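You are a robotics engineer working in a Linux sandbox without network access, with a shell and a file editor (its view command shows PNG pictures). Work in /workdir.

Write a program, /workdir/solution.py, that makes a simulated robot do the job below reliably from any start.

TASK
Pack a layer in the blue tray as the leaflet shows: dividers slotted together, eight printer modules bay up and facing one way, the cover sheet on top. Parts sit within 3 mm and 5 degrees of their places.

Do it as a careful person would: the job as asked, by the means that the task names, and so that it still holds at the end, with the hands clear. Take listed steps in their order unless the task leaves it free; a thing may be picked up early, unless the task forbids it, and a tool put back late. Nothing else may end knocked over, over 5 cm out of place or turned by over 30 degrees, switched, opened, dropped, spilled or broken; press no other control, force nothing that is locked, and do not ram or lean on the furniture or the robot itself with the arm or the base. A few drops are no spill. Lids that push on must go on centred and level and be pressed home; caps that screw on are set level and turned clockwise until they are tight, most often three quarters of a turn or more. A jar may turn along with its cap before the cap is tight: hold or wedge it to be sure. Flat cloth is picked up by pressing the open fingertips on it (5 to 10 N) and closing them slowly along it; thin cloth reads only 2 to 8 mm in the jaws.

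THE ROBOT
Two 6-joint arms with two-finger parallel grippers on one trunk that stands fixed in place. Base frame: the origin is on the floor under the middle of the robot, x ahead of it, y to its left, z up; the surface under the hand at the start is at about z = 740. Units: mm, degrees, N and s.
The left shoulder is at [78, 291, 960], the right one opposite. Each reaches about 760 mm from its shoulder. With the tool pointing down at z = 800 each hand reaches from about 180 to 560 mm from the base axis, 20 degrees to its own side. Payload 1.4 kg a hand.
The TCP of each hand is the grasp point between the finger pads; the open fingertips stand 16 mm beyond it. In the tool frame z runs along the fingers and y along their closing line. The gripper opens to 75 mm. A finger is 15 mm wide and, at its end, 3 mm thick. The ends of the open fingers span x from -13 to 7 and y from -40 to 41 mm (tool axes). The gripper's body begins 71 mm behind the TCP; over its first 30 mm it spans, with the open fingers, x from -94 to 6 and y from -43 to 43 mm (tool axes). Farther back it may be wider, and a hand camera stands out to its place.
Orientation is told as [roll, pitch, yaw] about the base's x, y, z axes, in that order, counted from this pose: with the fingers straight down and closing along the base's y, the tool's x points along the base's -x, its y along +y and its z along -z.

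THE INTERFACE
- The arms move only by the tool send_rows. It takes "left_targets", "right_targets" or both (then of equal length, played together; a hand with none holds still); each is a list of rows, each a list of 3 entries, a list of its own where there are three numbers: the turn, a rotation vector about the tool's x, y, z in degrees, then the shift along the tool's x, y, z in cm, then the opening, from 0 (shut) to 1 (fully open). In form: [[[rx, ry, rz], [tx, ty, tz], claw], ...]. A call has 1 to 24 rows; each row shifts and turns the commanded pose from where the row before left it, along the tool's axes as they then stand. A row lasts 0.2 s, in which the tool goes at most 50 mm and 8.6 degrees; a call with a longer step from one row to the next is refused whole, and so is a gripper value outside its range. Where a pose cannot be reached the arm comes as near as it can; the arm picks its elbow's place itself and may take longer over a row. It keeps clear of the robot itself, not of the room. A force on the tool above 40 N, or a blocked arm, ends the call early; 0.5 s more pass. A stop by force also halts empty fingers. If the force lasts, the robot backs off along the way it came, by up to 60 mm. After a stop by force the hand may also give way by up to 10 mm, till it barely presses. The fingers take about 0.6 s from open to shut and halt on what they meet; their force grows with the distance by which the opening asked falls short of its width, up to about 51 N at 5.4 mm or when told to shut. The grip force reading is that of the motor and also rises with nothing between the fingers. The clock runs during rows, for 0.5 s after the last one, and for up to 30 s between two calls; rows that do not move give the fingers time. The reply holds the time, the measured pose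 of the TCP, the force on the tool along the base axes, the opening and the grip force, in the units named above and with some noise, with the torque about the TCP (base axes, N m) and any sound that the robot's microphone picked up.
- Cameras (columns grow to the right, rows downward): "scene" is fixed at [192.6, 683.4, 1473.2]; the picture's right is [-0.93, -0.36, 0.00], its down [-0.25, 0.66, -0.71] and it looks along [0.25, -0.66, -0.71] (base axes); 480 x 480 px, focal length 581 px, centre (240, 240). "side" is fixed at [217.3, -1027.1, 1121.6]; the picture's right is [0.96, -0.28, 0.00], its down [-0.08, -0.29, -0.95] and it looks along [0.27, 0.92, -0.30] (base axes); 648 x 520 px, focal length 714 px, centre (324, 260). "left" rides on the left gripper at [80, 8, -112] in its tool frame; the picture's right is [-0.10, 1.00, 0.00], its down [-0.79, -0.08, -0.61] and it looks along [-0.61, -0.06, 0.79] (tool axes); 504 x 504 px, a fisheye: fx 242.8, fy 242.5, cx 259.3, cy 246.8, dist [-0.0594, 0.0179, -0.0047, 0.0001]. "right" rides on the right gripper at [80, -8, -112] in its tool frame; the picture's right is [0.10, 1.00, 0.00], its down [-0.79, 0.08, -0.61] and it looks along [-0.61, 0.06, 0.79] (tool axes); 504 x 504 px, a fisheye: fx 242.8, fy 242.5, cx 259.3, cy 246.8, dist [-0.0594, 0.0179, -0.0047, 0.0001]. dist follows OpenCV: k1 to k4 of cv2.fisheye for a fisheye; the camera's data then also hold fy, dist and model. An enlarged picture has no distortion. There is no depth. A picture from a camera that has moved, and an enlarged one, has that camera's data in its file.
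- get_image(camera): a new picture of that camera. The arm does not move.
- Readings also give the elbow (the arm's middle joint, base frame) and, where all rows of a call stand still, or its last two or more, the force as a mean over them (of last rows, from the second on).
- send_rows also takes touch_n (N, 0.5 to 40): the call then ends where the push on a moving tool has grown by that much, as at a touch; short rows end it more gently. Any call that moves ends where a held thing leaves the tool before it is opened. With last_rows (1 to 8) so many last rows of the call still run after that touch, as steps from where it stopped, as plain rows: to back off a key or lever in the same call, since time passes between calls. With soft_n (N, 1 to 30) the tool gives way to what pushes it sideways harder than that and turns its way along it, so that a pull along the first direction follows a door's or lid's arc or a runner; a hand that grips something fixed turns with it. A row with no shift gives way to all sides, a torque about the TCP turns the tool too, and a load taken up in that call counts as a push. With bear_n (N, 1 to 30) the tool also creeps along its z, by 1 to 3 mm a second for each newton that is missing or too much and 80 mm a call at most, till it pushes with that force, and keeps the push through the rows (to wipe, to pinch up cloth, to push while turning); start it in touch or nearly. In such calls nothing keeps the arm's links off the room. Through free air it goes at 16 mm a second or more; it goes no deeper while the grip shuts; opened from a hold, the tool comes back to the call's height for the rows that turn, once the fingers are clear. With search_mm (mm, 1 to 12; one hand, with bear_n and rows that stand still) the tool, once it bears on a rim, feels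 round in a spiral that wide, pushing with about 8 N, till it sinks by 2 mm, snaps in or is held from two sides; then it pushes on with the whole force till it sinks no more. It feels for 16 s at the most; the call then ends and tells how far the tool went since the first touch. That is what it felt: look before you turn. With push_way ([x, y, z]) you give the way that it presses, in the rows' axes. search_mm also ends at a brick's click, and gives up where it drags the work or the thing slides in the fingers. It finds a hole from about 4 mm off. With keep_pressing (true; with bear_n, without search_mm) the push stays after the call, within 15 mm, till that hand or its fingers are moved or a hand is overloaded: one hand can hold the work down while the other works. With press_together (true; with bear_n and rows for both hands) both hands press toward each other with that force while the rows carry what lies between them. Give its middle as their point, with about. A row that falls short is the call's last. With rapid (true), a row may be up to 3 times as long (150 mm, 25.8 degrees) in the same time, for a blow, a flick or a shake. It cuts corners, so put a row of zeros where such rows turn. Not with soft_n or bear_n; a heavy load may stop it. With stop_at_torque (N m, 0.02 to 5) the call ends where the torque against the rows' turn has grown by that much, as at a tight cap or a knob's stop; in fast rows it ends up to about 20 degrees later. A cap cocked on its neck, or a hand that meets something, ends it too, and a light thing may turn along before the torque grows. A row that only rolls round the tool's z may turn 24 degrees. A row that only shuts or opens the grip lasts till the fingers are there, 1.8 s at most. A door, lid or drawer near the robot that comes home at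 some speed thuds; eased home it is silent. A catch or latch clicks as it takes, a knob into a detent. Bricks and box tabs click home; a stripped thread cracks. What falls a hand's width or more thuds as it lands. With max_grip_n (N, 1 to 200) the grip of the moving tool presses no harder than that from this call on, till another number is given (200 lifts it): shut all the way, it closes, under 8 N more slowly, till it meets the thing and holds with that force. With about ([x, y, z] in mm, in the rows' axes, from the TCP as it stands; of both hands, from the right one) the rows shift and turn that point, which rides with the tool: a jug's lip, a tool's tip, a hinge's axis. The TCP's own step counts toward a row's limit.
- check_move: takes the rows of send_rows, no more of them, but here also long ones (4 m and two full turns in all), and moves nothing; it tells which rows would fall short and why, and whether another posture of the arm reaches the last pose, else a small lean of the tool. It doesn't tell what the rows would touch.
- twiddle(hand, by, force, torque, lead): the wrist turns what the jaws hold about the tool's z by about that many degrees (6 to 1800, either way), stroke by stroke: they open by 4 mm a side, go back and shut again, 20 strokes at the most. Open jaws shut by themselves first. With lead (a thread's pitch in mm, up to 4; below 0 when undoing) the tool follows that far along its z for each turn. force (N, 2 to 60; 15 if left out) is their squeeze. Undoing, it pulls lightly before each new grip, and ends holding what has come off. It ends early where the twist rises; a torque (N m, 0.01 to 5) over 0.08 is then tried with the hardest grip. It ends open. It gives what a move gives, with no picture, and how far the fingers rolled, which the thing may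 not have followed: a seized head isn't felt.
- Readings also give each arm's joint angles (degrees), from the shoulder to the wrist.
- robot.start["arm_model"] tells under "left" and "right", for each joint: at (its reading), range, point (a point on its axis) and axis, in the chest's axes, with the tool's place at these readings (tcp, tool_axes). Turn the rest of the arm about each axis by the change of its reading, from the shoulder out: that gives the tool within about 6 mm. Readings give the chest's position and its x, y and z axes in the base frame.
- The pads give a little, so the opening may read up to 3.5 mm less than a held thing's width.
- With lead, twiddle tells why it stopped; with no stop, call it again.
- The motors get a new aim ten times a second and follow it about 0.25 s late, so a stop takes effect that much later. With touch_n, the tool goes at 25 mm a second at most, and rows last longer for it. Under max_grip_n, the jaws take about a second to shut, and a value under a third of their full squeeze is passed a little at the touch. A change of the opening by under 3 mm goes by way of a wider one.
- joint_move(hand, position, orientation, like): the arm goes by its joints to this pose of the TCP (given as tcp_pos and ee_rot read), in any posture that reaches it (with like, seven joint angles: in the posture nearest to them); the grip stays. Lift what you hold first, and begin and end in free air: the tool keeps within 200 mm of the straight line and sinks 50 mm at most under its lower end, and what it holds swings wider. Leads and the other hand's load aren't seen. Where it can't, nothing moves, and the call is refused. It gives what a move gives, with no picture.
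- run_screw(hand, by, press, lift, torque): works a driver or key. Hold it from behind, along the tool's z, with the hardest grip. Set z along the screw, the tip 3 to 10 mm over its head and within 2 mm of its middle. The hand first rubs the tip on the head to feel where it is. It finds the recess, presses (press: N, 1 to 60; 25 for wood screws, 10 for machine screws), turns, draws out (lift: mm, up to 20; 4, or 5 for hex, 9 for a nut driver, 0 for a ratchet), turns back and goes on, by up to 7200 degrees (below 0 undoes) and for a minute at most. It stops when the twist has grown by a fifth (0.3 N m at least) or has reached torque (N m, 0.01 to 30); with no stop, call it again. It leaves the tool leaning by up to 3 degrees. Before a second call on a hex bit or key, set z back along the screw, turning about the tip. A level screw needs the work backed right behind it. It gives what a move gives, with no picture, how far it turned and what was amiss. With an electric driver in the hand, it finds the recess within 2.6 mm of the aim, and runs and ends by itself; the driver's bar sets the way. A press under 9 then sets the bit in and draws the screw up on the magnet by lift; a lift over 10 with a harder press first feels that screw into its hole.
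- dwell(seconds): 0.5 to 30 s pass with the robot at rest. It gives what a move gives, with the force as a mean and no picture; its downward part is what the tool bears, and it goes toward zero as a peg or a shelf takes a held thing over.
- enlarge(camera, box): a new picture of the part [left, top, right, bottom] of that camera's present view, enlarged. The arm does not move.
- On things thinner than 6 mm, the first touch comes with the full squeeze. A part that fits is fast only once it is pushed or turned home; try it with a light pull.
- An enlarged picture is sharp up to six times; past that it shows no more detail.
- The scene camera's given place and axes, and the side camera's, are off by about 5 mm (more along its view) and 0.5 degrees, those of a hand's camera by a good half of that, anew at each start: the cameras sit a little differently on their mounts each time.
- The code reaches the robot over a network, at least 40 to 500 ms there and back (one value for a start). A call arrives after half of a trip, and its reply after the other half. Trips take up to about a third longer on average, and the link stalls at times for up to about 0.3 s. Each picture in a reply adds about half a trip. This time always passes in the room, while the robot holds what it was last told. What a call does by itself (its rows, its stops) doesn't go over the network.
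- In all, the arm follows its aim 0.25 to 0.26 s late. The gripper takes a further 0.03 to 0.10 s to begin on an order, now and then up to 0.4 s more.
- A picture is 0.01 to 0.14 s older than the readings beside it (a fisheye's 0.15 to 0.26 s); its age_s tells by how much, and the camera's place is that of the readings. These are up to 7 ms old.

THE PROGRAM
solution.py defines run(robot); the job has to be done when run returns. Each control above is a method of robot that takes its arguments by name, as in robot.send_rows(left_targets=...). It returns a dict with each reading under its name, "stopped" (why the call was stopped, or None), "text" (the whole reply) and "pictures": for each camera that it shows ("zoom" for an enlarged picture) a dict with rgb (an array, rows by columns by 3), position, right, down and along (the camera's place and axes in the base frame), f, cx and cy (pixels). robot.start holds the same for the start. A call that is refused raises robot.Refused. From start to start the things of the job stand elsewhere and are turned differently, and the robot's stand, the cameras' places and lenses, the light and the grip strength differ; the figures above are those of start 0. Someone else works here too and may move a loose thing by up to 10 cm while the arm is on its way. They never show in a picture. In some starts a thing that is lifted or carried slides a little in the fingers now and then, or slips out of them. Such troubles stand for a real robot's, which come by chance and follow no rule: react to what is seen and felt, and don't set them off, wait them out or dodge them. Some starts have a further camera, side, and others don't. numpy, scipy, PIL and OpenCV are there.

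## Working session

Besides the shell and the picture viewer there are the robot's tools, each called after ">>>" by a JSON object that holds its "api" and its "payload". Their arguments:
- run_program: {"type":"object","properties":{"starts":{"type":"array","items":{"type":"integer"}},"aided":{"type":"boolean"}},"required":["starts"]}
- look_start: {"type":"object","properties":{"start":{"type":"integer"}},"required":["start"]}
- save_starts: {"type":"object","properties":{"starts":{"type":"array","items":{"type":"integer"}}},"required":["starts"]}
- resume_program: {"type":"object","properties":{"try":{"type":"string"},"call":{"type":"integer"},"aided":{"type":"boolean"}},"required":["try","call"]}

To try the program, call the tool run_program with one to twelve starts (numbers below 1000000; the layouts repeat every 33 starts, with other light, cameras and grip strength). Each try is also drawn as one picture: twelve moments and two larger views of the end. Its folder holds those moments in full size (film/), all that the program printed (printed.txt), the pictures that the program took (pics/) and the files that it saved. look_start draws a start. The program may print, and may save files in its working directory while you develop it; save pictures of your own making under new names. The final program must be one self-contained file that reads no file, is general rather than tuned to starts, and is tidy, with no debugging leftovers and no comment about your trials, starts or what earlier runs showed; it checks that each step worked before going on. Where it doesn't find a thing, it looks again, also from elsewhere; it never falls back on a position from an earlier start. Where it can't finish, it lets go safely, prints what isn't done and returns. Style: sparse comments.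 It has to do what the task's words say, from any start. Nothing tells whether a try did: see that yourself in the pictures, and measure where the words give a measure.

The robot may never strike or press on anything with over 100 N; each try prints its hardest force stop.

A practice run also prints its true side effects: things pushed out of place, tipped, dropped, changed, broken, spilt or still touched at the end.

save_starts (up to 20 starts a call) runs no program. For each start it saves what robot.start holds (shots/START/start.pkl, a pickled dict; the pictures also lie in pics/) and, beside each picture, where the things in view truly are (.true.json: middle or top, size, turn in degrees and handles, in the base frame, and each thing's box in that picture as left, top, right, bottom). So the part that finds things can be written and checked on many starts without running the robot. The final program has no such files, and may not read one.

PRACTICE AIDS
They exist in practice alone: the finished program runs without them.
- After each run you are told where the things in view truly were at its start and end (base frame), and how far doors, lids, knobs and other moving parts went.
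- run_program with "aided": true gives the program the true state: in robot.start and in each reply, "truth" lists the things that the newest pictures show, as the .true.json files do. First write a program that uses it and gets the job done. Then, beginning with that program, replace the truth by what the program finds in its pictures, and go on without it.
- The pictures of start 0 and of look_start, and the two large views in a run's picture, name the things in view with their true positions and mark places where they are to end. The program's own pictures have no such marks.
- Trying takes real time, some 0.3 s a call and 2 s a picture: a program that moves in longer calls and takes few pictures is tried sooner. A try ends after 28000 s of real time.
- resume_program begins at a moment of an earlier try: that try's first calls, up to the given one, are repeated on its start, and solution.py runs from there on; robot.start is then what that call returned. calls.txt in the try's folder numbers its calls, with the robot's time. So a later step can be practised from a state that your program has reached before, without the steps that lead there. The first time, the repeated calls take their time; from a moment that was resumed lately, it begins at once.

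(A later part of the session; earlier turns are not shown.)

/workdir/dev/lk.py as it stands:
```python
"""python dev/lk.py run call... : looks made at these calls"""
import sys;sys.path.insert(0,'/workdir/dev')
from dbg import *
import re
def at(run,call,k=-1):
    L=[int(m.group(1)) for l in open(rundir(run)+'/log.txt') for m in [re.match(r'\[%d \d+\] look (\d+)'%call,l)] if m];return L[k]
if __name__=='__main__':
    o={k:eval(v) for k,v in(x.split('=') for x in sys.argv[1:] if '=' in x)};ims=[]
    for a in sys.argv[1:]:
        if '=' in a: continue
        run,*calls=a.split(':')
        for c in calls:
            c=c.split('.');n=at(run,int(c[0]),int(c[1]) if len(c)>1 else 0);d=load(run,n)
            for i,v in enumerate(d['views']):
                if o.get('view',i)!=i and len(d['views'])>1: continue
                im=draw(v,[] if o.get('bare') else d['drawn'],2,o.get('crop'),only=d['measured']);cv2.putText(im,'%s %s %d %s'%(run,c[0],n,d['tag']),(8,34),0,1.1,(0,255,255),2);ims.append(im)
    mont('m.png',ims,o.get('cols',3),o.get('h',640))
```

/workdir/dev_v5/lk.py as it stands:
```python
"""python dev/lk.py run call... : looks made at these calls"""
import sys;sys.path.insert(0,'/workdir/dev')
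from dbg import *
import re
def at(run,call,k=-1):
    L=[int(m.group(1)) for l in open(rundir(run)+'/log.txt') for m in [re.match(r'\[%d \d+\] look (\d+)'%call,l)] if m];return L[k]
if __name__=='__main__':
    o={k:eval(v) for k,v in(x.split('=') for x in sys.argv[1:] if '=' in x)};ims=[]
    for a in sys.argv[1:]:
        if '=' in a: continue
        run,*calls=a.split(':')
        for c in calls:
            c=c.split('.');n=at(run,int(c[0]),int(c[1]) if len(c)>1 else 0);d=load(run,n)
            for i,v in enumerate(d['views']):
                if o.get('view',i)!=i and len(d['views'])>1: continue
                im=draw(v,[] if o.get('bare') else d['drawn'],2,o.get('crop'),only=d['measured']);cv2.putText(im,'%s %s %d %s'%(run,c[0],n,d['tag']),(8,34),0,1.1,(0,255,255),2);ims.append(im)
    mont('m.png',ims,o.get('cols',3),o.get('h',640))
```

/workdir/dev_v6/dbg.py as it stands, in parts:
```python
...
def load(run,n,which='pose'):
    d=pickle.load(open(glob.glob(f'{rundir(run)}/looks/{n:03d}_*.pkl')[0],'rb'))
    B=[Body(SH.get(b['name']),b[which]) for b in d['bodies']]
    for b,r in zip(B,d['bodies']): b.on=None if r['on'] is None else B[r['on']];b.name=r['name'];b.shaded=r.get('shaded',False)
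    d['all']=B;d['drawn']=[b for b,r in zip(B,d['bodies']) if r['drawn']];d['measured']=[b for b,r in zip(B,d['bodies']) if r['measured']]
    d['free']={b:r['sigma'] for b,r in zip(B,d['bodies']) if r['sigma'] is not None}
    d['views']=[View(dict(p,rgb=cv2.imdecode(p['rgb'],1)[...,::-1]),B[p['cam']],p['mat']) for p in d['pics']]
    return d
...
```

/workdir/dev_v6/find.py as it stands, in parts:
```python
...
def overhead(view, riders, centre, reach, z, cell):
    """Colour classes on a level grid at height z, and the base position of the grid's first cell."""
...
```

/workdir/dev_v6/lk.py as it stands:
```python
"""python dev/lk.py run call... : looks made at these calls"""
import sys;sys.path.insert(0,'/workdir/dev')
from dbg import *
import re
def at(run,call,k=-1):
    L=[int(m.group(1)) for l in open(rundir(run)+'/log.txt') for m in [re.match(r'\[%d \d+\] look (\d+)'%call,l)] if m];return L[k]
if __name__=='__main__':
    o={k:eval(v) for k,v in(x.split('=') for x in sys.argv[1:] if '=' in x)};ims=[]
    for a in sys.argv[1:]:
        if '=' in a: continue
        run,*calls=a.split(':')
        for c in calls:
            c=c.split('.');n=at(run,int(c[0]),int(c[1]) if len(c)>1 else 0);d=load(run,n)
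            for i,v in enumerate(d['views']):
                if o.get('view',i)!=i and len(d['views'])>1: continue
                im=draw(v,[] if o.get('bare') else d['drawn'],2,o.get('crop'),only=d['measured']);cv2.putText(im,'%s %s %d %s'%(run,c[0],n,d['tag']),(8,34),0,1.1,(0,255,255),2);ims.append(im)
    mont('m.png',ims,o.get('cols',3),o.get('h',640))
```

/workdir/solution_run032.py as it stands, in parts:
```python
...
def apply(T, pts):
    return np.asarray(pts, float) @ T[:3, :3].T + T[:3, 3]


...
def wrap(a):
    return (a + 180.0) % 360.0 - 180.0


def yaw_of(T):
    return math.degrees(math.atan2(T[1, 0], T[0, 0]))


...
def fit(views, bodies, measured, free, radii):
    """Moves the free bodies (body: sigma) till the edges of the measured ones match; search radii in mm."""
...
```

View /workdir/m.png

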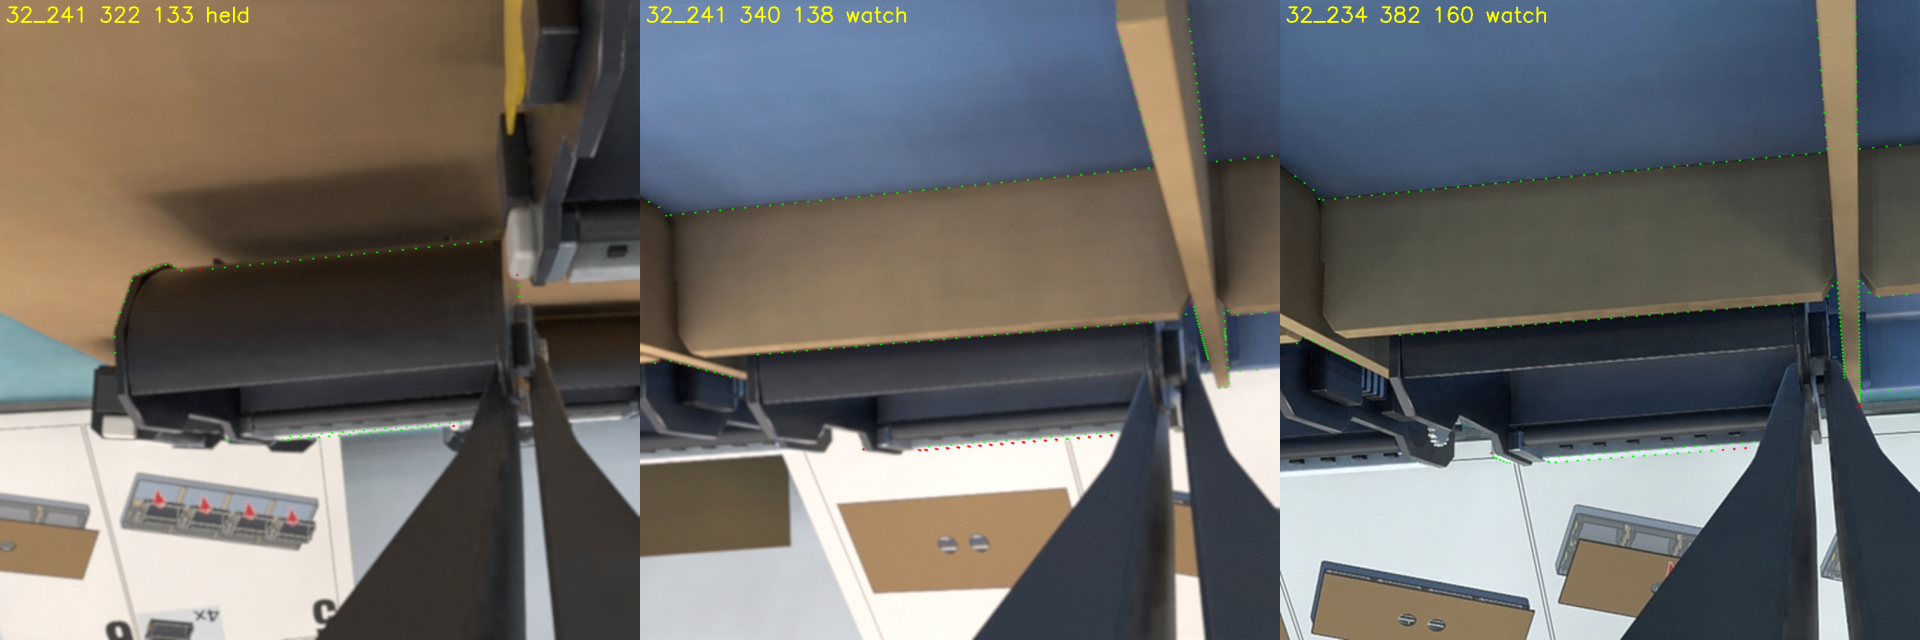

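```bash
cd /workdir; cat > dev/x18.py <<'EOF'
"""placements: grip, posture, last watch, result"""
import sys,re,glob,pickle,os,numpy as np
np.set_printoptions(precision=1,suppress=True)
C=[(x,y) for y in(35,-35) for x in(123,41,-41,-123)]
rows=[]
for r in sorted(glob.glob('/workdir/runs/*')):
    if os.path.basename(r)[:3] not in sys.argv[1].split(','): continue
    cur=None
    for l in open(r+'/log.txt'):
        m=re.match(r'\[(\d+) \d+\] MOVE (\d) (\w+) (\w+) (\S+) .* grip (\S+) (\S+) ',l)
        if m: cur=dict(run=os.path.basename(r),call=int(m.group(1)),i=int(m.group(2)),arm=m.group(3),cost=float(m.group(5)),th=float(m.group(6)),gc=float(m.group(7)),n=0) if m.group(4)=='cell' else None
        if not cur: continue
        m=re.match(r'\[\d+ \d+\] look (\d+) watch',l)
        if m: cur['look']=int(m.group(1))
        m=re.match(r'\[\d+ \d+\]\s+watch \[(.*?)\]',l)
        if m: cur['w']=np.array(m.group(1).split(),float);cur['n']+=1
        m=re.match(r'\[(\d+) \d+\]\s+packed (\d) \[(.*?)\] moved \[(.*?)\] \[(.*?)\] (.*)',l)
        if m and 'w' in cur:
            T=[np.array(a.split(),float) for a,b,c in re.findall(r'\[(.*?)\]/(-?\d+)/(\d+)',m.group(6))]
            t=min(T,key=lambda t:np.linalg.norm(t[:2]-C[cur['i']]))[:2]-C[cur['i']]
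            v=np.array(m.group(3).split(),float)[:2]
            cur['e']=v if np.abs(v-t).max()<2.2 else t
            d=pickle.load(open(glob.glob(f"{r}/looks/{cur['look']:03d}_*.pkl")[0],'rb'));cur['q']=d['q'][cur['arm']=='right']
            rows.append(cur);cur=None
for c in rows: c['tilt']=c['q'][1]+c['q'][2]+c['q'][3]-180;c['err']=np.linalg.norm(c['e']);c['mv']=np.linalg.norm(c['e']-c['w'][:2])
print(len(rows))
def tab(key,bins):
    for a,b in zip(bins,bins[1:]):
        R=[c for c in rows if a<=key(c)<b]
        if R: print('  %s..%s n %d err %.2f max %.1f >2.2: %d moved %.2f watches %.1f'%(a,b,len(R),np.mean([c['err'] for c in R]),max(c['err'] for c in R),sum(c['err']>2.2 for c in R),np.mean([c['mv'] for c in R]),np.mean([c['n'] for c in R])))
print('q3');tab(lambda c:c['q'][2],[0,35,45,55,70,90,180])
print('tilt');tab(lambda c:-c['tilt'],[-50,0,12,22,32,40,60])
print('thick');tab(lambda c:c['th'],[0,2,5,20])
print('arm');tab(lambda c:c['arm']=='left',[0,1,2])
for c in rows:
    if c['err']>2.1: print(c['run'],c['call'],c['i'],c['arm'],c['th'],c['gc'],c['cost'],'q',c['q'].round(0),'w',c['w'],'e',c['e'],c['n'])
EOF
python dev/x18.py 031,032 | cut -c1-200
```

```text
111
q3
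  35..45 n 3 err 2.98 max 4.2 >2.2: 2 moved 2.55 watches 2.7
  45..55 n 10 err 1.25 max 2.3 >2.2: 1 moved 0.77 watches 2.2
  55..70 n 44 err 1.68 max 8.1 >2.2: 9 moved 1.16 watches 2.1
  70..90 n 35 err 1.12 max 2.4 >2.2: 2 moved 0.78 watches 2.1
  90..180 n 19 err 0.97 max 1.9 >2.2: 0 moved 0.54 watches 1.9
tilt
  -50..0 n 11 err 1.17 max 2.3 >2.2: 1 moved 0.69 watches 2.1
  0..12 n 45 err 1.22 max 3.2 >2.2: 5 moved 0.78 watches 2.2
  12..22 n 22 err 1.13 max 2.2 >2.2: 0 moved 0.68 watches 2.2
  22..32 n 11 err 1.28 max 3.4 >2.2: 2 moved 1.21 watches 1.9
  32..40 n 10 err 0.92 max 2.3 >2.2: 1 moved 0.71 watches 1.7
  40..60 n 12 err 3.13 max 8.1 >2.2: 5 moved 2.13 watches 1.8
thick
  0..2 n 13 err 1.20 max 2.2 >2.2: 0 moved 1.02 watches 1.9
  2..5 n 88 err 1.42 max 8.1 >2.2: 13 moved 0.95 watches 2.1
  5..20 n 10 err 1.29 max 2.3 >2.2: 1 moved 0.65 watches 2.1
arm
  0..1 n 86 err 1.15 max 3.2 >2.2: 6 moved 0.73 watches 2.1
  1..2 n 25 err 2.17 max 8.1 >2.2: 8 moved 1.62 watches 1.9
032_start234 354 2 left 3.5 6.4 20.44 q [-38.  75.  36.  38.  28.  37.] w [-0.4 -0.6  0.7  0.2 -0.5 -0.3] e [-2.8 -1.8] 3
032_start237 416 4 right 3.5 0.0 0.0 q [-10.  53.  72.  44.   1.  14.] w [ 0.7 -0.6  1.   1.6 -1.   0.5] e [2.4 0.3] 5
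032_start237 566 6 right 3.5 0.0 0.0 q [10. 52. 72. 46. -2. -7.] w [-0.2  0.8  2.7  1.4 -0.3 -0.1] e [-0.3  2.2] 1
032_start239 327 3 left 3.5 2.0 2.0 q [-44.  59.  60.  35.  22.  40.] w [-0.3  0.8  3.8 -0.3 -0.3  0. ] e [1.  2.3] 2
032_start241 230 0 right 1.6 14.4 15.88 q [-2. 55. 74. 34. 43. 78.] w [-0.2 -0.8  4.  -0.6  0.7  1.2] e [-1.6 -1.4] 3
032_start241 313 2 left 3.5 9.4 13.51 q [-33.  74.  42.  14.  14.  20.] w [ 0.6  0.5  1.1  0.7 -0.5 -0.6] e [ 4.1 -0.9] 3
032_start241 623 3 left 3.5 6.4 8.03 q [-25.  65.  58.  11.   8.  15.] w [-1.9 -1.5  0.7 -0.2  0.1 -0. ] e [-4. -7.] 1
032_start241 667 3 left 2.9 0.0 0.0 q [-25.  65.  57.  12.   8.  15.] w [-2.  -1.2  1.  -0.4 -0.1 -0. ] e [-3. -5.] 1
032_start241 696 3 left 2.9 0.0 0.0 q [-25.  65.  56.  13.   8.  15.] w [-1.7 -1.1  2.4  0.   0.1 -0.1] e [-2. -4.] 1
032_start241 726 3 left 2.9 0.0 0.0 q [-25.  65.  56.  13.   8.  15.] w [-1.3 -1.8  1.2 -0.2  0.2 -0.1] e [-2. -6.] 1
032_start244 616 1 right 15.0 4.0 4.25 q [ 10.  62.  56.  66.   2. -99.] w [ 0.9  0.9  3.3  0.5 -0.2  0.3] e [1.1 2. ] 2
032_start246 245 0 right 3.5 1.0 1.0 q [-6. 58. 61. 40.  1.  4.] w [ 0.5  1.   3.2 -0.2 -0.  -0.2] e [0.7 2. ] 1
032_start248 454 4 right 3.5 0.0 0.0 q [-6. 59. 60. 52.  1. 13.] w [-0.2  0.8  2.   0.5 -0.4 -0. ] e [0.2 2.2] 1
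032_start258 487 7 right 3.5 0.0 1.04 q [ 21.  56.  65.  51.  -7. -30.] w [-0.  -0.4  1.9  0.2 -0.1  0. ] e [-1.  3.] 2
032_start261 329 2 left 3.5 6.4 8.71 q [-41.  67.  50.  26.  28.  34.] w [ 0.7  1.2  3.8 -1.   0.1 -0.8] e [0.9 2. ] 2
032_start261 478 5 right 3.5 0.0 0.0 q [ 19.  57.  65.  53.  -3. -12.] w [ 1.4 -0.2  2.6  1.4 -0.2  1.4] e [2. 1.] 3
```

```bash
cd /workdir; cat >> dev/x18.py <<'EOF'
R=[c for c in rows if c['mv']<3.2]
W=np.array([c['w'] for c in R]);E=np.array([c['e'] for c in R]);D=E-W[:,:2]
np.set_printoptions(precision=2)
print('mean w',W.mean(0),'sd',W.std(0),'mean e',E.mean(0),'sd',E.std(0),'D',D.mean(0),D.std(0))
A=np.c_[np.ones(len(W)),W[:,2:]]
for k in (0,1):
    b=np.linalg.lstsq(A,D[:,k],rcond=None)[0];print(k,b,(D[:,k]-A@b).std())
for th in (1.6,3.5,15):
    i=np.array([c['th']==th for c in R]);print(th,i.sum(),D[i].mean(0),D[i].std(0),W[i,2].mean())
EOF
python dev/x18.py 031,032 | tail -6
```

```text
mean w [ 0.01 -0.08  2.26  0.3  -0.06  0.12] sd [0.66 0.58 1.13 0.84 0.58 0.51] mean e [0.15 0.15] sd [0.85 1.06] D [0.14 0.23] [0.51 0.74]
0 [ 0.22 -0.04 -0.05 -0.1   0.06] 0.5004144005925121
1 [ 0.3  -0.05  0.11 -0.07  0.13] 0.7337029149059748
1.6 13 [ 0.03 -0.25] [0.78 0.85] 3.149230769230769
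3.5 81 [0.15 0.41] [0.48 0.58] 2.0811111111111114
15 10 [ 0.16 -0.2 ] [0.25 0.69] 2.441
```

```bash
cd /workdir; grep -n 'TROUBLE\|STEP\|SOUND' runs/032_start239/log.txt | cut -c1-150; for s in 231 234 237 241 244 246 248 250 253 258 261; do echo == $s $(grep -c 'MOVE . [a-z]* relay' runs/032_start$s/log.txt) relays; grep 'TROUBLE' runs/032_start$s/log.txt | cut -c1-150; done
```

```text
1:[0 0] STEP finding the tray
38:[40 87] STEP finding the modules
203:[61 120] STEP finding the cover
212:[63 126] STEP finding the dividers
218:[65 130] STEP reaching the tray
220:[65 130] STEP divider 1
281:[104 190] STEP divider 2
331:[138 246] STEP divider 3
389:[177 312] STEP divider 4
439:[211 371] STEP module 1
484:[245 421] STEP module 2
532:[272 466] STEP module 3
584:[301 511] STEP module 4
615:[311 531] TROUBLE fill_cell (3,) the right arm was stopped: stopped in row 1 (left hand): the held thing left the tool; the commanded pose is now 
801:[395 657] STEP module 5
839:[423 701] STEP module 6
911:[458 759] STEP module 7
956:[488 825] TROUBLE fill_cell (6,) the right arm was stopped: stopped in row 13 (right hand): the held thing left the tool; the commanded pose is no
1079:[510 860] TROUBLE fill_cell (6,) a module was missed
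1087:[522 880] TROUBLE fill_cell (6,) the fingers do not get down to a module
1094:[532 900] TROUBLE fill_cell (6,) the fingers do not get down to a module
1101:[539 912] TROUBLE fill_cell (6,) a module was missed
== 231 2 relays
[430 846] TROUBLE fill_cell (5,) a place is out of the left arm's reach
== 234 7 relays
[544 970] TROUBLE fill_cell (4,) the fingers do not get down to a module
[731 1301] TROUBLE check_cells () the tray was lost from sight
[770 1367] TROUBLE check_cells () the fingers do not get down to a module
[806 1422] TROUBLE check_cells () a module does not sit in the fingers as it should
[823 1434] TROUBLE check_cells () a cell is out of reach
[839 1451] TROUBLE check_cells () a cell is out of reach
== 237 3 relays
[494 730] TROUBLE fill_cell (5,) the fingers do not get down to a module
[698 1047] TROUBLE check_cells () the fingers do not get down to a module
== 241 5 relays
[401 754] TROUBLE fill_cell (3,) the tray was lost from sight
[550 1047] TROUBLE fill_cell (7,) a module was missed
[642 1218] TROUBLE check_cells () the tray was lost from sight
[675 1280] TROUBLE check_cells () the tray was lost from sight
[705 1331] TROUBLE check_cells () the tray was lost from sight
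[735 1382] TROUBLE check_cells () the tray was lost from sight
[766 1435] TROUBLE check_cells () the tray was lost from sight
== 244 5 relays
[238 401] TROUBLE fill_cell (0,) the right arm was stopped: stopped in row 1 (right hand): the held thing left the tool; the commanded pose is now the
[292 492] TROUBLE fill_cell (1,) the fingers do not get down to a module
[503 849] TROUBLE fill_cell (6,) a module was not where it had been
== 246 3 relays
== 248 4 relays
[559 861] TROUBLE fill_cell (5,) a module was missed
[795 1246] TROUBLE place_cover () the cover does not sit in its place
== 250 3 relays
[243 359] TROUBLE place_divider (0,) a divider does not go in
== 253 1 relays
[102 197] TROUBLE place_divider (0,) the tray was lost from sight
[533 907] TROUBLE check_cells () the fingers do not get down to a module
[563 944] TROUBLE check_cells () the fingers do not get down to a module
[635 1050] TROUBLE place_cover () the tray was lost from sight
[665 1100] TROUBLE place_cover () the cover does not sit in its place
== 258 2 relays
== 261 4 relays
[519 801] TROUBLE fill_cell (5,) the fingers do not get down to a module
[530 816] TROUBLE fill_cell (5,) the fingers do not get down to a module
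[642 1001] TROUBLE fill_cell (7,) a module does not sit in the fingers as it should
[648 1009] TROUBLE fill_cell (7,) a module was not where it had been
```

```bash
cd /workdir; W=190 ./tr 32 239 301 345 | grep -v 'nudge' | head -50; echo ...;  W=190 ./tr 32 239 480 512 | grep -v 'nudge'; sed -n '956,1075p' runs/032_start239/log.txt | grep -A1 'look ' | grep -v '^--' | paste - - | sed 's/  */ /g' | cut -c1-130 | head -50
```

```text
[301 511] packed 2 [-0.13 0.19 0. -0.03 0.03 0.7] moved [0.53 0.68] [0.97 0.98 0.96] [123. 34. 20.]/0/0 [41. 36. 20.]/0/0 [-42. 35. 20.]/0/0
[301 511] STEP module 4
[301 511] MOVE 3 left cell 2.0 [516.71 143.83 757.32] -88.93 grip 3.5 2.0 [502.88 -75.62 760.]
[304 519] lift 3.8
[304 519] at module [-5.4 0.54 0.21 0.37 0.52 0.88] [0.86 0.88 0.93] vs truth [-11.84 14.24 -1.44] yaw 0.9 tilt 0
[307 525] gripped 3.2 [-2.03 0.97 -0.44 -0.18 0.09 -0.03]
[309 527] held [-33.64 -4.39 11.34] [0.27 -1. -0.67 0.19 0.15 0.46] [0.79 0.9 0.94]
[311 531] STOPPED clock: 530.9
stopped in row 1 (left hand): the held thing left the tool; the commanded pose is now the measured one
[311 531] TROUBLE fill_cell (3,) the right arm was stopped: stopped in row 1 (left hand): the held thing left the tool; the commanded pose is now the measured one
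[313 534] vantage left 360 58 161.99
[316 536] lift 4.74
[316 536] candidate [544.75 250.] True 0.84 0.54 vs truth [-11.25 14. 1.15] yaw 0.7 tilt 0
[317 536] lift 2.51
[317 536] candidate [346.52 207.55] True 0.95 2.2 vs truth [-10.48 10.55 0.27] yaw 0.8 tilt 3
[318 536] lift 4.59
[318 536] candidate [500.1 176.74] True 0.97 8.83 vs truth [-9.9 12.74 0.38] yaw 0.5 tilt 8
[319 536] lift 5.23
[319 536] candidate [650.7 105.34] True 0.92 0.69 vs truth [-10.3 16.34 1.41] yaw 1.2 tilt 0
[320 536] lift 3.69
[320 536] candidate [648.7 106.3] False 0.83 1.16 vs truth [-12.3 17.3 1.68] yaw 1.5 tilt 0
[320 536] vantage left 360 58 163.44
[323 544] lift 5.64
[323 544] candidate [253.21 -90.35] True 0.7 0.69 vs truth [-9.79 7.65 1.27] yaw -0.2 tilt 0
[324 544] candidate [611.5 449.5] False 0.0 0.0 vs truth [55.5 213.5 0.] yaw -11.0 tilt 0
[325 544] lift 2.9
[325 544] candidate [344.59 204.39] False 0.89 2.51 vs truth [-12.41 7.39 0.39] yaw 0.4 tilt 3
[326 544] lift 4.1
[326 544] candidate [646.18 100.69] False 0.9 1.07 vs truth [-14.82 11.69 1.58] yaw 1.0 tilt 0
[327 552] MOVE 3 left cell 2.0 [500.1 176.74 759.38] -86.49 grip 3.5 2.0 [502.88 -75.62 760.]
[330 556] lift 5.63
[330 556] at module [1.56 -3.81 -1.01 0.74 0.5 0.1] [0.8 0.95 0.97] vs truth [-13.72 10.93 0.01] yaw 0.5 tilt 8
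[333 562] gripped 3.2 [1.02 -0.56 0.98 0.09 0.08 0.03]
[335 564] held [-33.3 -6.97 8.54] [-0.03 -0.21 -0.15 0.27 0.09 0.16] [0.69 0.96 0.99]
[340 574] held [-33.14 -6.6 8.48] [-0.17 -0.38 0.06 -0.05 -0.01 -0.01] [0.91 0.74 0.65]
...
[480 809] lift -1.24
[480 809] at module [-2.98 1.29 -0.34 -8.48 2.51 -1.31] [0.96 0.97 0.98] vs truth [-5.04 6.1 0.46] yaw 0.6 tilt 8
[484 817] gripped 3.4 [1.92 -0.31 -0.13 -0.08 0.06 -0.19]
[486 819] held [-33.2 -12.96 7.77] [-0.09 0.16 0.07 0.41 0.07 -0.07] [0.98 0.98 0.98]
[488 825] STOPPED clock: 825.1
stopped in row 13 (right hand): the held thing left the tool; the commanded pose is now the measured one
[488 825] TROUBLE fill_cell (6,) the right arm was stopped: stopped in row 13 (right hand): the held thing left the tool; the commanded pose is now the measured one
[491 829] vantage right 360 58 -159.56
[494 831] candidate [373.79 -108.2] False 0.55 0.0 vs truth [-1.21 3.8 -4.] yaw -2.0 tilt 22
[495 831] candidate [619.79 -64.7] False 0.0 0.0 vs truth [114.79 19.3 -4.] yaw -76.0 tilt 0
[496 831] candidate [630.29 -109.7] False 0.44 0.0 vs truth [125.29 -25.7 -4.] yaw -76.0 tilt 0
[498 831] candidate [415.74 -100.8] True 0.63 0.24 vs truth [40.74 11.2 -0.07] yaw 0.5 tilt 22
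[498 831] vantage left 360 58 163.44
[501 842] candidate [364. -99.5] False 0.44 0.0 vs truth [-11. 12.5 -4.] yaw -2.0 tilt 22
[502 842] lift 5.85
[502 842] candidate [649.25 105.2] True 0.94 0.85 vs truth [-11.75 16.2 1.5] yaw 1.1 tilt 0
[503 842] candidate [614.5 455.5] False 0.0 0.0 vs truth [-46.5 366.5 0.] yaw 47.0 tilt 0
[504 842] lift 2.25
[504 842] candidate [644.85 106.94] False 0.87 0.86 vs truth [-16.15 17.94 1.5] yaw 1.6 tilt 0
[504 842] MOVE 6 right cell 9.0 [415.74 -100.8 759.93] 92.46 grip 1.6 9.0 [434.56 -159.37 760.]
[507 854] at module [-0.06 -0.33 -0. -0. -0. 0.1] [0.63 0.63 0.62] vs truth [41.08 11.16 -0.07] yaw 0.6 tilt 22
[510 860] gripped 0.2 [-0.36 -0.46 1.11 0.03 0.07 -0.05]
[510 860] TROUBLE fill_cell (6,) a module was missed
[512 863] MOVE 6 right cell 9.03 [416.08 -100.84 759.93] 92.55 grip 15 4.0 [434.99 -159.39 760.]
[494 831] look 246 module 	 MODULE [0.55 0.92 0.72]/197 moved [-6.04 2.79 -4.1 12.76 0.88 3.15] sd [0.3 0.13 0.8 1.48 0.72 0.21]
[494 831] look 247 module 	 MODULE [0.54 0.91 0.7 ]/197 moved [-6.3 3.22 -4.71 13.47 0.94 3.15] sd [0.33 0.12 0.86 1.52 0.75 0.21]
[494 831] look 248 module 	 MODULE [0.44 0.55 0.49]/207 moved [-2.18 -1.48 -1.81 13.19 -2.24 1.88] sd [0.5 0.99 1.32 1.65 0.84 0.5
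[494 831] look 249 module 	 MODULE [0.54 0.91 0.7 ]/197 moved [-6.3 3.22 -4.71 13.47 0.94 3.15] sd [0.33 0.12 0.86 1.52 0.75 0.21]
[494 831] look 250 module 	 MODULE [0.44 0.55 0.49]/207 moved [-2.18 -1.48 -1.81 13.19 -2.24 1.88] sd [0.5 0.99 1.32 1.65 0.84 0.5
[494 831] look 251 module 	 MODULE [0.23 0.71 0.54]/156 moved [ 4.42 -2.03 0.57 -5.38 2.67 1.06] sd [1.2 1.05 1.91 0.63 0.83 0.42]
[494 831] look 252 module 	 MODULE [0.18 0.61 0.19]/174 moved [3.75 0.67 2.48 0.6 0.47 2.7 ] sd [1.75 0.75 3.55 2.71 1.79 0.26]
[494 831] look 253 module 	 MODULE [0.43 0.81 0.68]/202 moved [-1.56 0.06 0.74 2.12 0.64 -0.1 ] sd [0.31 0.1 0.76 0.92 0.74 0.21]
[494 831] look 254 module 	 MODULE [0.36 0.77 0.52]/205 moved [ 2.46 0.01 2.39 4.17 -4.42 -0.85] sd [0.66 0.1 1.04 1.14 0.71 0.2 ]
[495 831] look 255 module 	 MODULE [0.08 0.32 0.06]/175 moved [-4.36 -0.98 1.59 1.28 -1.8 2.72] sd [5.89 1.65 3.5 5.6 4.39 0.56]
[495 831] look 256 module 	 MODULE [0.08 0.32 0.06]/174 moved [-4.4 -0.96 1.6 1.3 -1.81 2.72] sd [5.9 1.65 3.5 5.6 4.39 0.56]
[495 831] look 257 module 	 MODULE [0.11 0.17 0.1 ]/205 moved [ 6.53 2.58 -2.17 -0.34 -2.13 9.97] sd [4.44 1.85 3.16 2.74 3.12 1.8
[495 831] look 258 module 	 MODULE [0.09 0.35 0.08]/165 moved [-3.94 -2.82 1.49 2.31 -1.56 2.7 ] sd [5.53 1.42 3.53 4.69 4.4 0.63]
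[495 831] look 259 module 	 MODULE [0.12 0.14 0.12]/196 moved [-0.79 -1.73 0.17 3.96 -1.41 8.12] sd [5.03 1.58 3.4 5.01 4.35 1.96]
[495 831] look 260 module 	 MODULE [0.32 0.69 0.23]/65 moved [ 0.74 -2.58 0.18 0.64 0.12 1.62] sd [4.96 1.36 3.51 5.62 4.79 0.42]
[495 831] look 261 module 	 MODULE [0.42 0.22 0.29]/97 moved [ 1.21 -0.95 0.85 1.7 -0.43 8.7 ] sd [4.78 1.17 3.01 3.66 2.46 0.69]
[496 831] look 262 module 	 MODULE [0.32 0.7 0.23]/66 moved [ 1.44 -2.03 0.34 1.63 0.75 1.7 ] sd [4.9 1.23 3.45 5.06 4.64 0.36]
[496 831] look 263 module 	 MODULE [0.32 0.7 0.23]/66 moved [ 1.55 -2.01 0.38 1.67 0.78 1.7 ] sd [4.91 1.23 3.45 5.06 4.64 0.35]
[496 831] look 264 module 	 MODULE [0.44 0.46 0.46]/96 moved [-1.6 -2.59 -0.94 1.96 -0.63 1.49] sd [4.79 1.69 3.28 2.77 4.64 2.38]
[496 831] look 265 module 	 MODULE [0.22 0.6 0.16]/67 moved [-0. -0.36 -0.01 0.14 -0.05 1.65] sd [8. 1.37 4. 5.85 4.99 0.51]
[496 831] look 266 module 	 MODULE [0.32 0.45 0.43]/98 moved [ 0.42 -0.77 0.01 0.64 -0.24 1.73] sd [5.17 1.86 3.33 5.82 4.47 2.41]
[496 831] look 267 module 	 MODULE [0.08 0.33 0.06]/173 moved [-3.94 -1.29 1.42 1.18 -1.59 2.71] sd [5.87 1.65 3.51 5.61 4.4 0.55]
[496 831] look 268 module 	 MODULE [0.11 0.15 0.1 ]/203 moved [ 4.06 1.65 -1.39 -1.56 -1.2 10.39] sd [4.35 1.92 3.17 2.91 3.12 1.9
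[496 831] look 269 module 	 MODULE [0.37 0.47 0.43]/96 moved [ 3.01 -0.44 1.02 0.93 0.82 0.41] sd [5.09 1.64 3.25 5.68 4.55 2.25]
[496 831] look 270 module 	 MODULE [0.39 0.45 0.44]/97 moved [ 2.17 -0.12 0.67 2.54 0.34 0.17] sd [4.98 1.63 3.34 4.85 4.69 2.13]
[498 831] look 271 packed 	 MODULE [0.54 0.57 0.59]/101 moved [-1.24 3.48 -0.04 -0.1 0.08 1.67] sd [0.47 0.35 0.3 0.5 0.48 0.59] 
[498 831] look 272 packed 	 MODULE [0.63 0.63 0.62]/101 moved [-0.47 0.11 -0.02 -0.04 0.11 1.17] sd [0.44 0.33 0.3 0.5 0.48 0.41] 
[498 831] look 273 packed 	 MODULE [0.35 0.57 0.55]/101 moved [-0.31 -0.02 0. -0.01 -0.02 1.2 ] sd [0.51 0.34 0.3 0.5 0.47 0.45] 
[501 842] look 274 module 	 MODULE [0.44 0.62 0.5 ]/137 moved [-7.17 -2.32 2.17 5.11 -1.69 1.69] sd [0.92 0.27 0.83 1.46 0.92 0.33
[501 842] look 275 module 	 MODULE [0.43 0.63 0.49]/138 moved [-6.31 -1.95 1.54 5.4 -1.37 1.85] sd [0.91 0.28 0.82 1.34 0.82 0.3 ]
[501 842] look 276 module 	 MODULE [0.25 0.57 0.44]/113 moved [-0.02 -3.55 -0.07 2.56 1.63 4.72] sd [2.68 1.71 1.89 1.69 0.65 0.54
[501 842] look 277 module 	 MODULE [0.43 0.76 0.51]/142 moved [-9.64 -0.6 3.22 9.26 -4.24 1.01] sd [0.92 0.21 0.94 1.26 1.14 0.29]
[501 842] look 278 module 	 MODULE [0.2 0.55 0.5 ]/118 moved [-0.59 -3.12 1.61 2.05 -1.22 1.83] sd [2.97 2.27 2.43 2.05 0.72 0.78]
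[501 842] look 279 module 	 MODULE [0.24 0.46 0.39]/45 moved [-2.8 0.08 0.64 1.12 -1.73 3.01] sd [4.79 2.03 3.26 4.57 1.04 0.58]
[501 842] look 280 module 	 MODULE [0.26 0.44 0.25]/83 moved [-4.03 -2.11 2.23 -1.13 2.12 -4.98] sd [3.15 0.65 2.91 1.11 1.67 0.77
[501 842] look 281 module 	 MODULE [0.33 0.73 0.45]/148 moved [-3.82 -0.02 1.9 3.9 -1.66 -0.46] sd [0.92 0.21 0.85 1.2 1.07 0.26]
[501 842] look 282 module 	 MODULE [0.42 0.71 0.5 ]/148 moved [-0.58 -0.07 2.11 4.01 0.17 0.06] sd [0.9 0.2 0.84 0.81 0.82 0.25]
[502 842] look 283 module 	 MODULE [0.94 0.99 0.98]/129 moved [-7.11 -3.86 -4.35 -0.23 -0.82 -0.9 ] sd [2.16 0.96 1.51 0.31 0.29 0
[503 842] look 284 module 	 MODULE [0.19 0.31 0.28]/179 moved [ 1.31 0.1 0.53 0.12 -5.9 4.93] sd [3.84 1.75 2.15 0.61 0.38 0.29]
[503 842] look 285 module 	 MODULE [0.17 0.31 0.29]/180 moved [-0.01 -0.59 -0.51 0.24 -5.56 4.74] sd [2.47 1.21 1.48 0.47 0.43 0.3
[503 842] look 286 module 	 MODULE [0.17 0.27 0.22]/171 moved [-2.98 2.38 1.15 6.18 -0.72 1.42] sd [2. 0.7 1.65 0.67 0.45 0.31]
[503 842] look 287 module 	 MODULE [0.1 0.43 0.46]/167 moved [ 0.77 -0.37 1.9 1.17 0.97 -1.48] sd [2.23 3.37 2.4 0.36 0.41 0.47]
[503 842] look 288 module 	 MODULE [0.21 0.54 0.51]/174 moved [ 0.79 0.64 0.08 5.94 -0.18 -0.32] sd [1.02 1.25 1.67 0.38 0.37 0.3 
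[503 842] look 289 module 	 MODULE [0.09 0.42 0.31]/182 moved [ 3.19 3.17 -3.74 -6.23 -2.12 -1.53] sd [2.26 1.72 2.17 1.69 0.87 0.
[503 842] look 290 module 	 MODULE [0.11 0.39 0.31]/164 moved [-2.96 -5.13 1.15 7.63 -0.78 -1. ] sd [3.01 2.39 2.25 1.83 0.99 1.09
[504 842] look 291 module 	 MODULE [0.1 0.88 0.5 ]/67 moved [-1.97 0.95 -0.51 -0.34 -0.13 -1.51] sd [5.52 2.18 3.43 5.43 4.49 2.8 
[504 842] look 292 module 	 MODULE [0.12 0.87 0.48]/70 moved [ 1.42 0.35 0.36 -0.12 0.51 -1.12] sd [4.59 2.1 3.37 4.39 4.5 2.77]
[504 842] look 293 module 	 MODULE [0.19 0.28 0.14]/10 moved [0. 0. 0. 0. 0. 0.] sd [8. 8. 4. 6. 5. 8.]
[504 842] look 294 module 	 MODULE [0.87 0.95 0.89]/57 moved [-2.28 -6.08 -1.76 -0.34 -0.79 7.08] sd [3.5 1.48 2.66 0.87 0.98 0.36
[507 854] look 295 find 	 TRAY [0.98 0.83 0.85]/501 moved [-0.02 0.5 0. 0. 0. 0.1 ] sd [1.51 1.58 0. 0. 0. 0.3 ] 
```

```bash
cd /workdir; grep -l 'held thing left' runs/*/log.txt | tr '\n' ' '; echo; grep -h 'TROUBLE.*held thing left' runs/*/log.txt | cut -c1-110; echo; for r in runs/0[12]*_start* runs/03*; do grep -h -i 'slip\|slid' $r/*.txt 2>/dev/null | grep -v 'look \|slide \[' | head -3 | cut -c1-160 | sed "s|^|$r |"; done | head -20; ls runs/032_start239; python dev/lk.py 32_239:494.0 32_239:498.1 32_239:501.0 view=1 cols=3 h=640
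```

```text
runs/019_start101/log.txt runs/019_start120/log.txt runs/020_start156/log.txt runs/032_start239/log.txt runs/032_start244/log.txt 
[2149 3375] TROUBLE fill_cell (7,) the left arm was stopped: stopped in row 7 (left hand): the held thing left
[1407 1985] TROUBLE fill_cell (0,) the right arm was stopped: stopped in row 1 (right hand): the held thing le
[245 344] TROUBLE fill_cell (0,) the right arm was stopped: stopped in row 5 (right hand): the held thing left
[311 531] TROUBLE fill_cell (3,) the right arm was stopped: stopped in row 1 (left hand): the held thing left 
[488 825] TROUBLE fill_cell (6,) the right arm was stopped: stopped in row 13 (right hand): the held thing lef
[238 401] TROUBLE fill_cell (0,) the right arm was stopped: stopped in row 1 (right hand): the held thing left

calls.txt
film
film.png
log.txt
looks
moves.pkl
pics
printed.txt
solution.py
states
```

View /workdir/m.png

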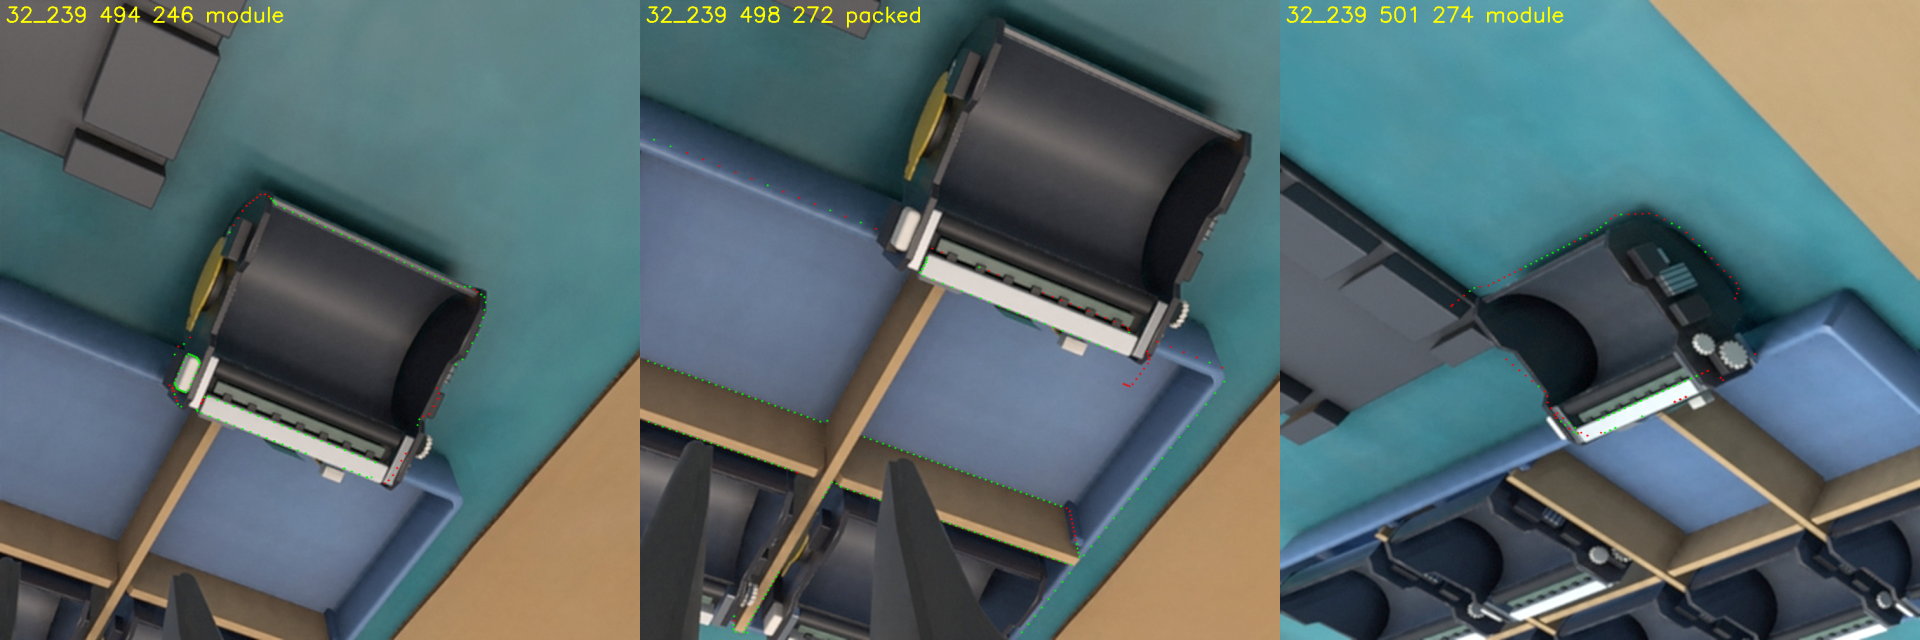

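```bash
cd /workdir; cat > dev/x19.py <<'EOF'
"""module looks: true and false fits"""
import sys;sys.path.insert(0,'/workdir/dev')
from dbg import *
from find import overhead
import re,os
from multiprocessing import Pool
def cases(runs):
    out=[]
    for r in sorted(glob.glob('/workdir/runs/*')):
        if os.path.basename(r)[:3] not in runs: continue
        for l in open(r+'/log.txt'):
            m=re.match(r'\[(\d+) \d+\] look (\d+) (module|packed|askew)',l)
            if m: out.append((os.path.basename(r),int(m.group(2)),int(m.group(1)),m.group(3)))
    return out
def one(c):
    d=load(c[0],c[1]);mod=[b for b in d['measured'] if b.name=='MODULE'][0];W=mod.world
    T=[t for t in d['truth'] or [] if 'printer' in t['name']]
    if not T: return
    t=min(T,key=lambda t:np.linalg.norm(W[:3,3]-t['centre']));dist=np.linalg.norm(W[:3,3]-t['centre']);yaw=abs(wrap(yaw_of(W)-t['yaw']));tilt=abs(math.degrees(math.acos(min(W[2,2],1)))-t['tilt'])
    v=d['views'][-1];mid=apply(W,[0,-6,8]);maps,_=overhead(v,[],mid,15,mid[2],3.0)
    fit(d['views'],d['drawn'],d['measured'],d['free'],(1.2,));sh=mod.shares.copy();n=mod.seen
    mod.shaded=True;fit(d['views'],d['drawn'],d['measured'],{mod:np.full(6,1e-3)},(1.2,))
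    return c,np.r_[dist,yaw,tilt,sh[:2],n,mod.shares[:2],mod.seen,[maps[k].mean() for k in('blue','tan','mat','dark')]]
if __name__=='__main__':
    C=cases(sys.argv[1].split(','));C=[c for i,c in enumerate(C) if c[3]!='packed' or i%4==0 or '239' in c[0]];print(len(C))
    with Pool(2) as p: R=[r for r in p.map(one,C) if r]
    pickle.dump(R,open('/tmp/x19.pkl','wb'))
EOF
time OMP_NUM_THREADS=1 OPENBLAS_NUM_THREADS=1 python dev/x19.py 032
cat > dev/x20.py <<'EOF'
import pickle,numpy as np
np.set_printoptions(precision=2,suppress=True,linewidth=200)
R=pickle.load(open('/tmp/x19.pkl','rb'));A=np.array([r for c,r in R]);K=np.array([c[3] for c,r in R])
print(np.histogram(A[:,1],[0,3,6,10,20,90,170,177,181])[0])
yaw=A[:,1]
true=(A[:,0]<26)&(yaw<4)&(A[:,2]<5);false=(A[:,0]>32)|(yaw>12)
sc=A[:,3:5].min(1);ws=A[:,6:8].min(1)
for k in('module','packed','askew'):
  for n,m in(('true',true),('false',false)):
    m=m&(K==k)
    if m.any():
      print(k,n,m.sum())
      for nm,v in(('score',sc),('white',ws),('blue',A[:,9]),('tan',A[:,10]),('mat',A[:,11]),('dark',A[:,12])): print('   ',nm,np.percentile(v[m],[0,1,5,10,50,90,95,99,100]))
for i in np.nonzero(false&(sc>0.42))[0]: print(R[i])
EOF
python dev/x20.py | cut -c1-170
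```

```text
1505
[724  70  52  14 127 133 134 251]
module true 513
    score [0.04 0.1  0.26 0.37 0.82 0.96 0.97 0.98 0.98]
    white [0.02 0.09 0.27 0.44 0.85 0.95 0.96 0.97 0.97]
    blue [0.   0.   0.   0.   0.   0.   0.01 0.04 0.1 ]
    tan [0.   0.   0.   0.   0.   0.   0.   0.   0.09]
    mat [0.   0.   0.   0.   0.   0.   0.   0.01 0.14]
    dark [0.67 0.9  0.95 0.96 1.   1.   1.   1.   1.  ]
module false 727
    score [0.02 0.03 0.05 0.07 0.14 0.29 0.35 0.5  0.57]
    white [0.03 0.04 0.08 0.11 0.26 0.54 0.62 0.76 0.95]
    blue [0.   0.   0.   0.   0.   0.   0.72 1.   1.  ]
    tan [0.   0.   0.   0.   0.   0.78 0.9  1.   1.  ]
    mat [0. 0. 0. 0. 0. 1. 1. 1. 1.]
    dark [0.   0.   0.   0.   0.23 0.96 1.   1.   1.  ]
packed true 83
    score [0.14 0.26 0.43 0.5  0.93 0.97 0.97 0.97 0.97]
    white [0.14 0.26 0.44 0.5  0.93 0.97 0.97 0.97 0.97]
    blue [0.   0.   0.   0.   0.03 0.15 0.16 0.2  0.22]
    tan [0. 0. 0. 0. 0. 0. 0. 0. 0.]
    mat [0.   0.   0.   0.   0.   0.   0.   0.01 0.02]
    dark [0.73 0.75 0.79 0.85 0.96 0.99 1.   1.   1.  ]
packed false 3
    score [0.35 0.36 0.37 0.39 0.54 0.6  0.61 0.61 0.62]
    white [0.33 0.33 0.35 0.37 0.54 0.61 0.62 0.62 0.63]
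    blue [0.72 0.72 0.73 0.74 0.82 0.96 0.98 1.   1.  ]
    tan [0.   0.   0.01 0.02 0.09 0.17 0.18 0.18 0.19]
    mat [0. 0. 0. 0. 0. 0. 0. 0. 0.]
    dark [0.   0.   0.01 0.02 0.08 0.09 0.09 0.09 0.09]
askew true 11
    score [0.31 0.31 0.33 0.34 0.7  0.8  0.8  0.81 0.81]
    white [0.14 0.15 0.19 0.23 0.84 0.93 0.93 0.93 0.93]
    blue [0.04 0.04 0.04 0.04 0.05 0.06 0.07 0.07 0.07]
    tan [0. 0. 0. 0. 0. 0. 0. 0. 0.]
    mat [0. 0. 0. 0. 0. 0. 0. 0. 0.]
    dark [0.93 0.93 0.93 0.94 0.95 0.96 0.96 0.96 0.96]
(('032_start239', 264, 496, 'module'), array([138.35, 105.62,  22.04,   0.44,   0.46,  96.  ,   0.5 ,   0.49,  86.  ,   0.  ,   0.  ,   0.  ,   1.  ]))
(('032_start239', 271, 498, 'packed'), array([ 42.01, 179.36,  21.87,   0.54,   0.63, 101.  ,   0.54,   0.64, 100.  ,   0.82,   0.09,   0.  ,   0.08]))
(('032_start239', 272, 498, 'packed'), array([ 42.25, 179.54,  21.76,   0.65,   0.62, 102.  ,   0.63,   0.63, 101.  ,   1.  ,   0.  ,   0.  ,   0.  ]))
(('032_start246', 30, 47, 'module'), array([ 29.38, 172.35,  25.53,   0.49,   0.54,  69.  ,   0.86,   0.5 ,  10.  ,   0.  ,   0.1 ,   0.  ,   0.5 ]))
(('032_start246', 32, 47, 'module'), array([ 29.01, 172.42,  31.02,   0.54,   0.5 ,  91.  ,   0.8 ,   0.5 ,   7.  ,   0.  ,   0.11,   0.  ,   0.48]))
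(('032_start246', 43, 49, 'module'), array([ 45.85, 174.29,   5.06,   0.5 ,   0.63, 166.  ,   0.95,   0.97, 100.  ,   0.  ,   0.56,   0.  ,   0.44]))
(('032_start246', 44, 49, 'module'), array([ 46.32, 174.3 ,   5.12,   0.5 ,   0.64, 170.  ,   0.95,   0.97, 100.  ,   0.  ,   0.57,   0.  ,   0.43]))
(('032_start246', 46, 49, 'module'), array([ 46.12, 174.23,   5.15,   0.5 ,   0.63, 168.  ,   0.95,   0.97, 100.  ,   0.  ,   0.57,   0.  ,   0.43]))
(('032_start261', 33, 47, 'module'), array([ 51.14, 179.66,   1.06,   0.46,   0.49, 173.  ,   0.46,   0.44,  87.  ,   0.  ,   0.33,   0.  ,   0.67]))
(('032_start261', 55, 50, 'module'), array([ 49.44, 179.84,   3.22,   0.57,   0.81,  82.  ,   0.33,   0.71,  42.  ,   0.  ,   0.41,   0.  ,   0.59]))
(('032_start261', 56, 50, 'module'), array([ 48.94, 179.73,   2.91,   0.56,   0.81,  83.  ,   0.31,   0.71,  43.  ,   0.  ,   0.4 ,   0.  ,   0.6 ]))
(('032_start261', 58, 50, 'module'), array([ 49.19, 179.78,   2.92,   0.56,   0.81,  83.  ,   0.31,   0.71,  43.  ,   0.  ,   0.4 ,   0.  ,   0.6 ]))
(('032_start261', 85, 56, 'module'), array([ 49.68, 177.09,   2.63,   0.54,   0.89,  80.  ,   0.2 ,   0.79,  35.  ,   0.  ,   0.75,   0.  ,   0.25]))
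(('032_start261', 86, 56, 'module'), array([ 49.97, 176.83,   2.82,   0.52,   0.89,  79.  ,   0.2 ,   0.84,  33.  ,   0.  ,   0.75,   0.  ,   0.25]))
(('032_start261', 88, 56, 'module'), array([ 49.97, 176.83,   2.82,   0.52,   0.89,  79.  ,   0.2 ,   0.84,  33.  ,   0.  ,   0.75,   0.  ,   0.25]))
real	0m35.205s
user	0m53.008s
sys	0m5.858s
```

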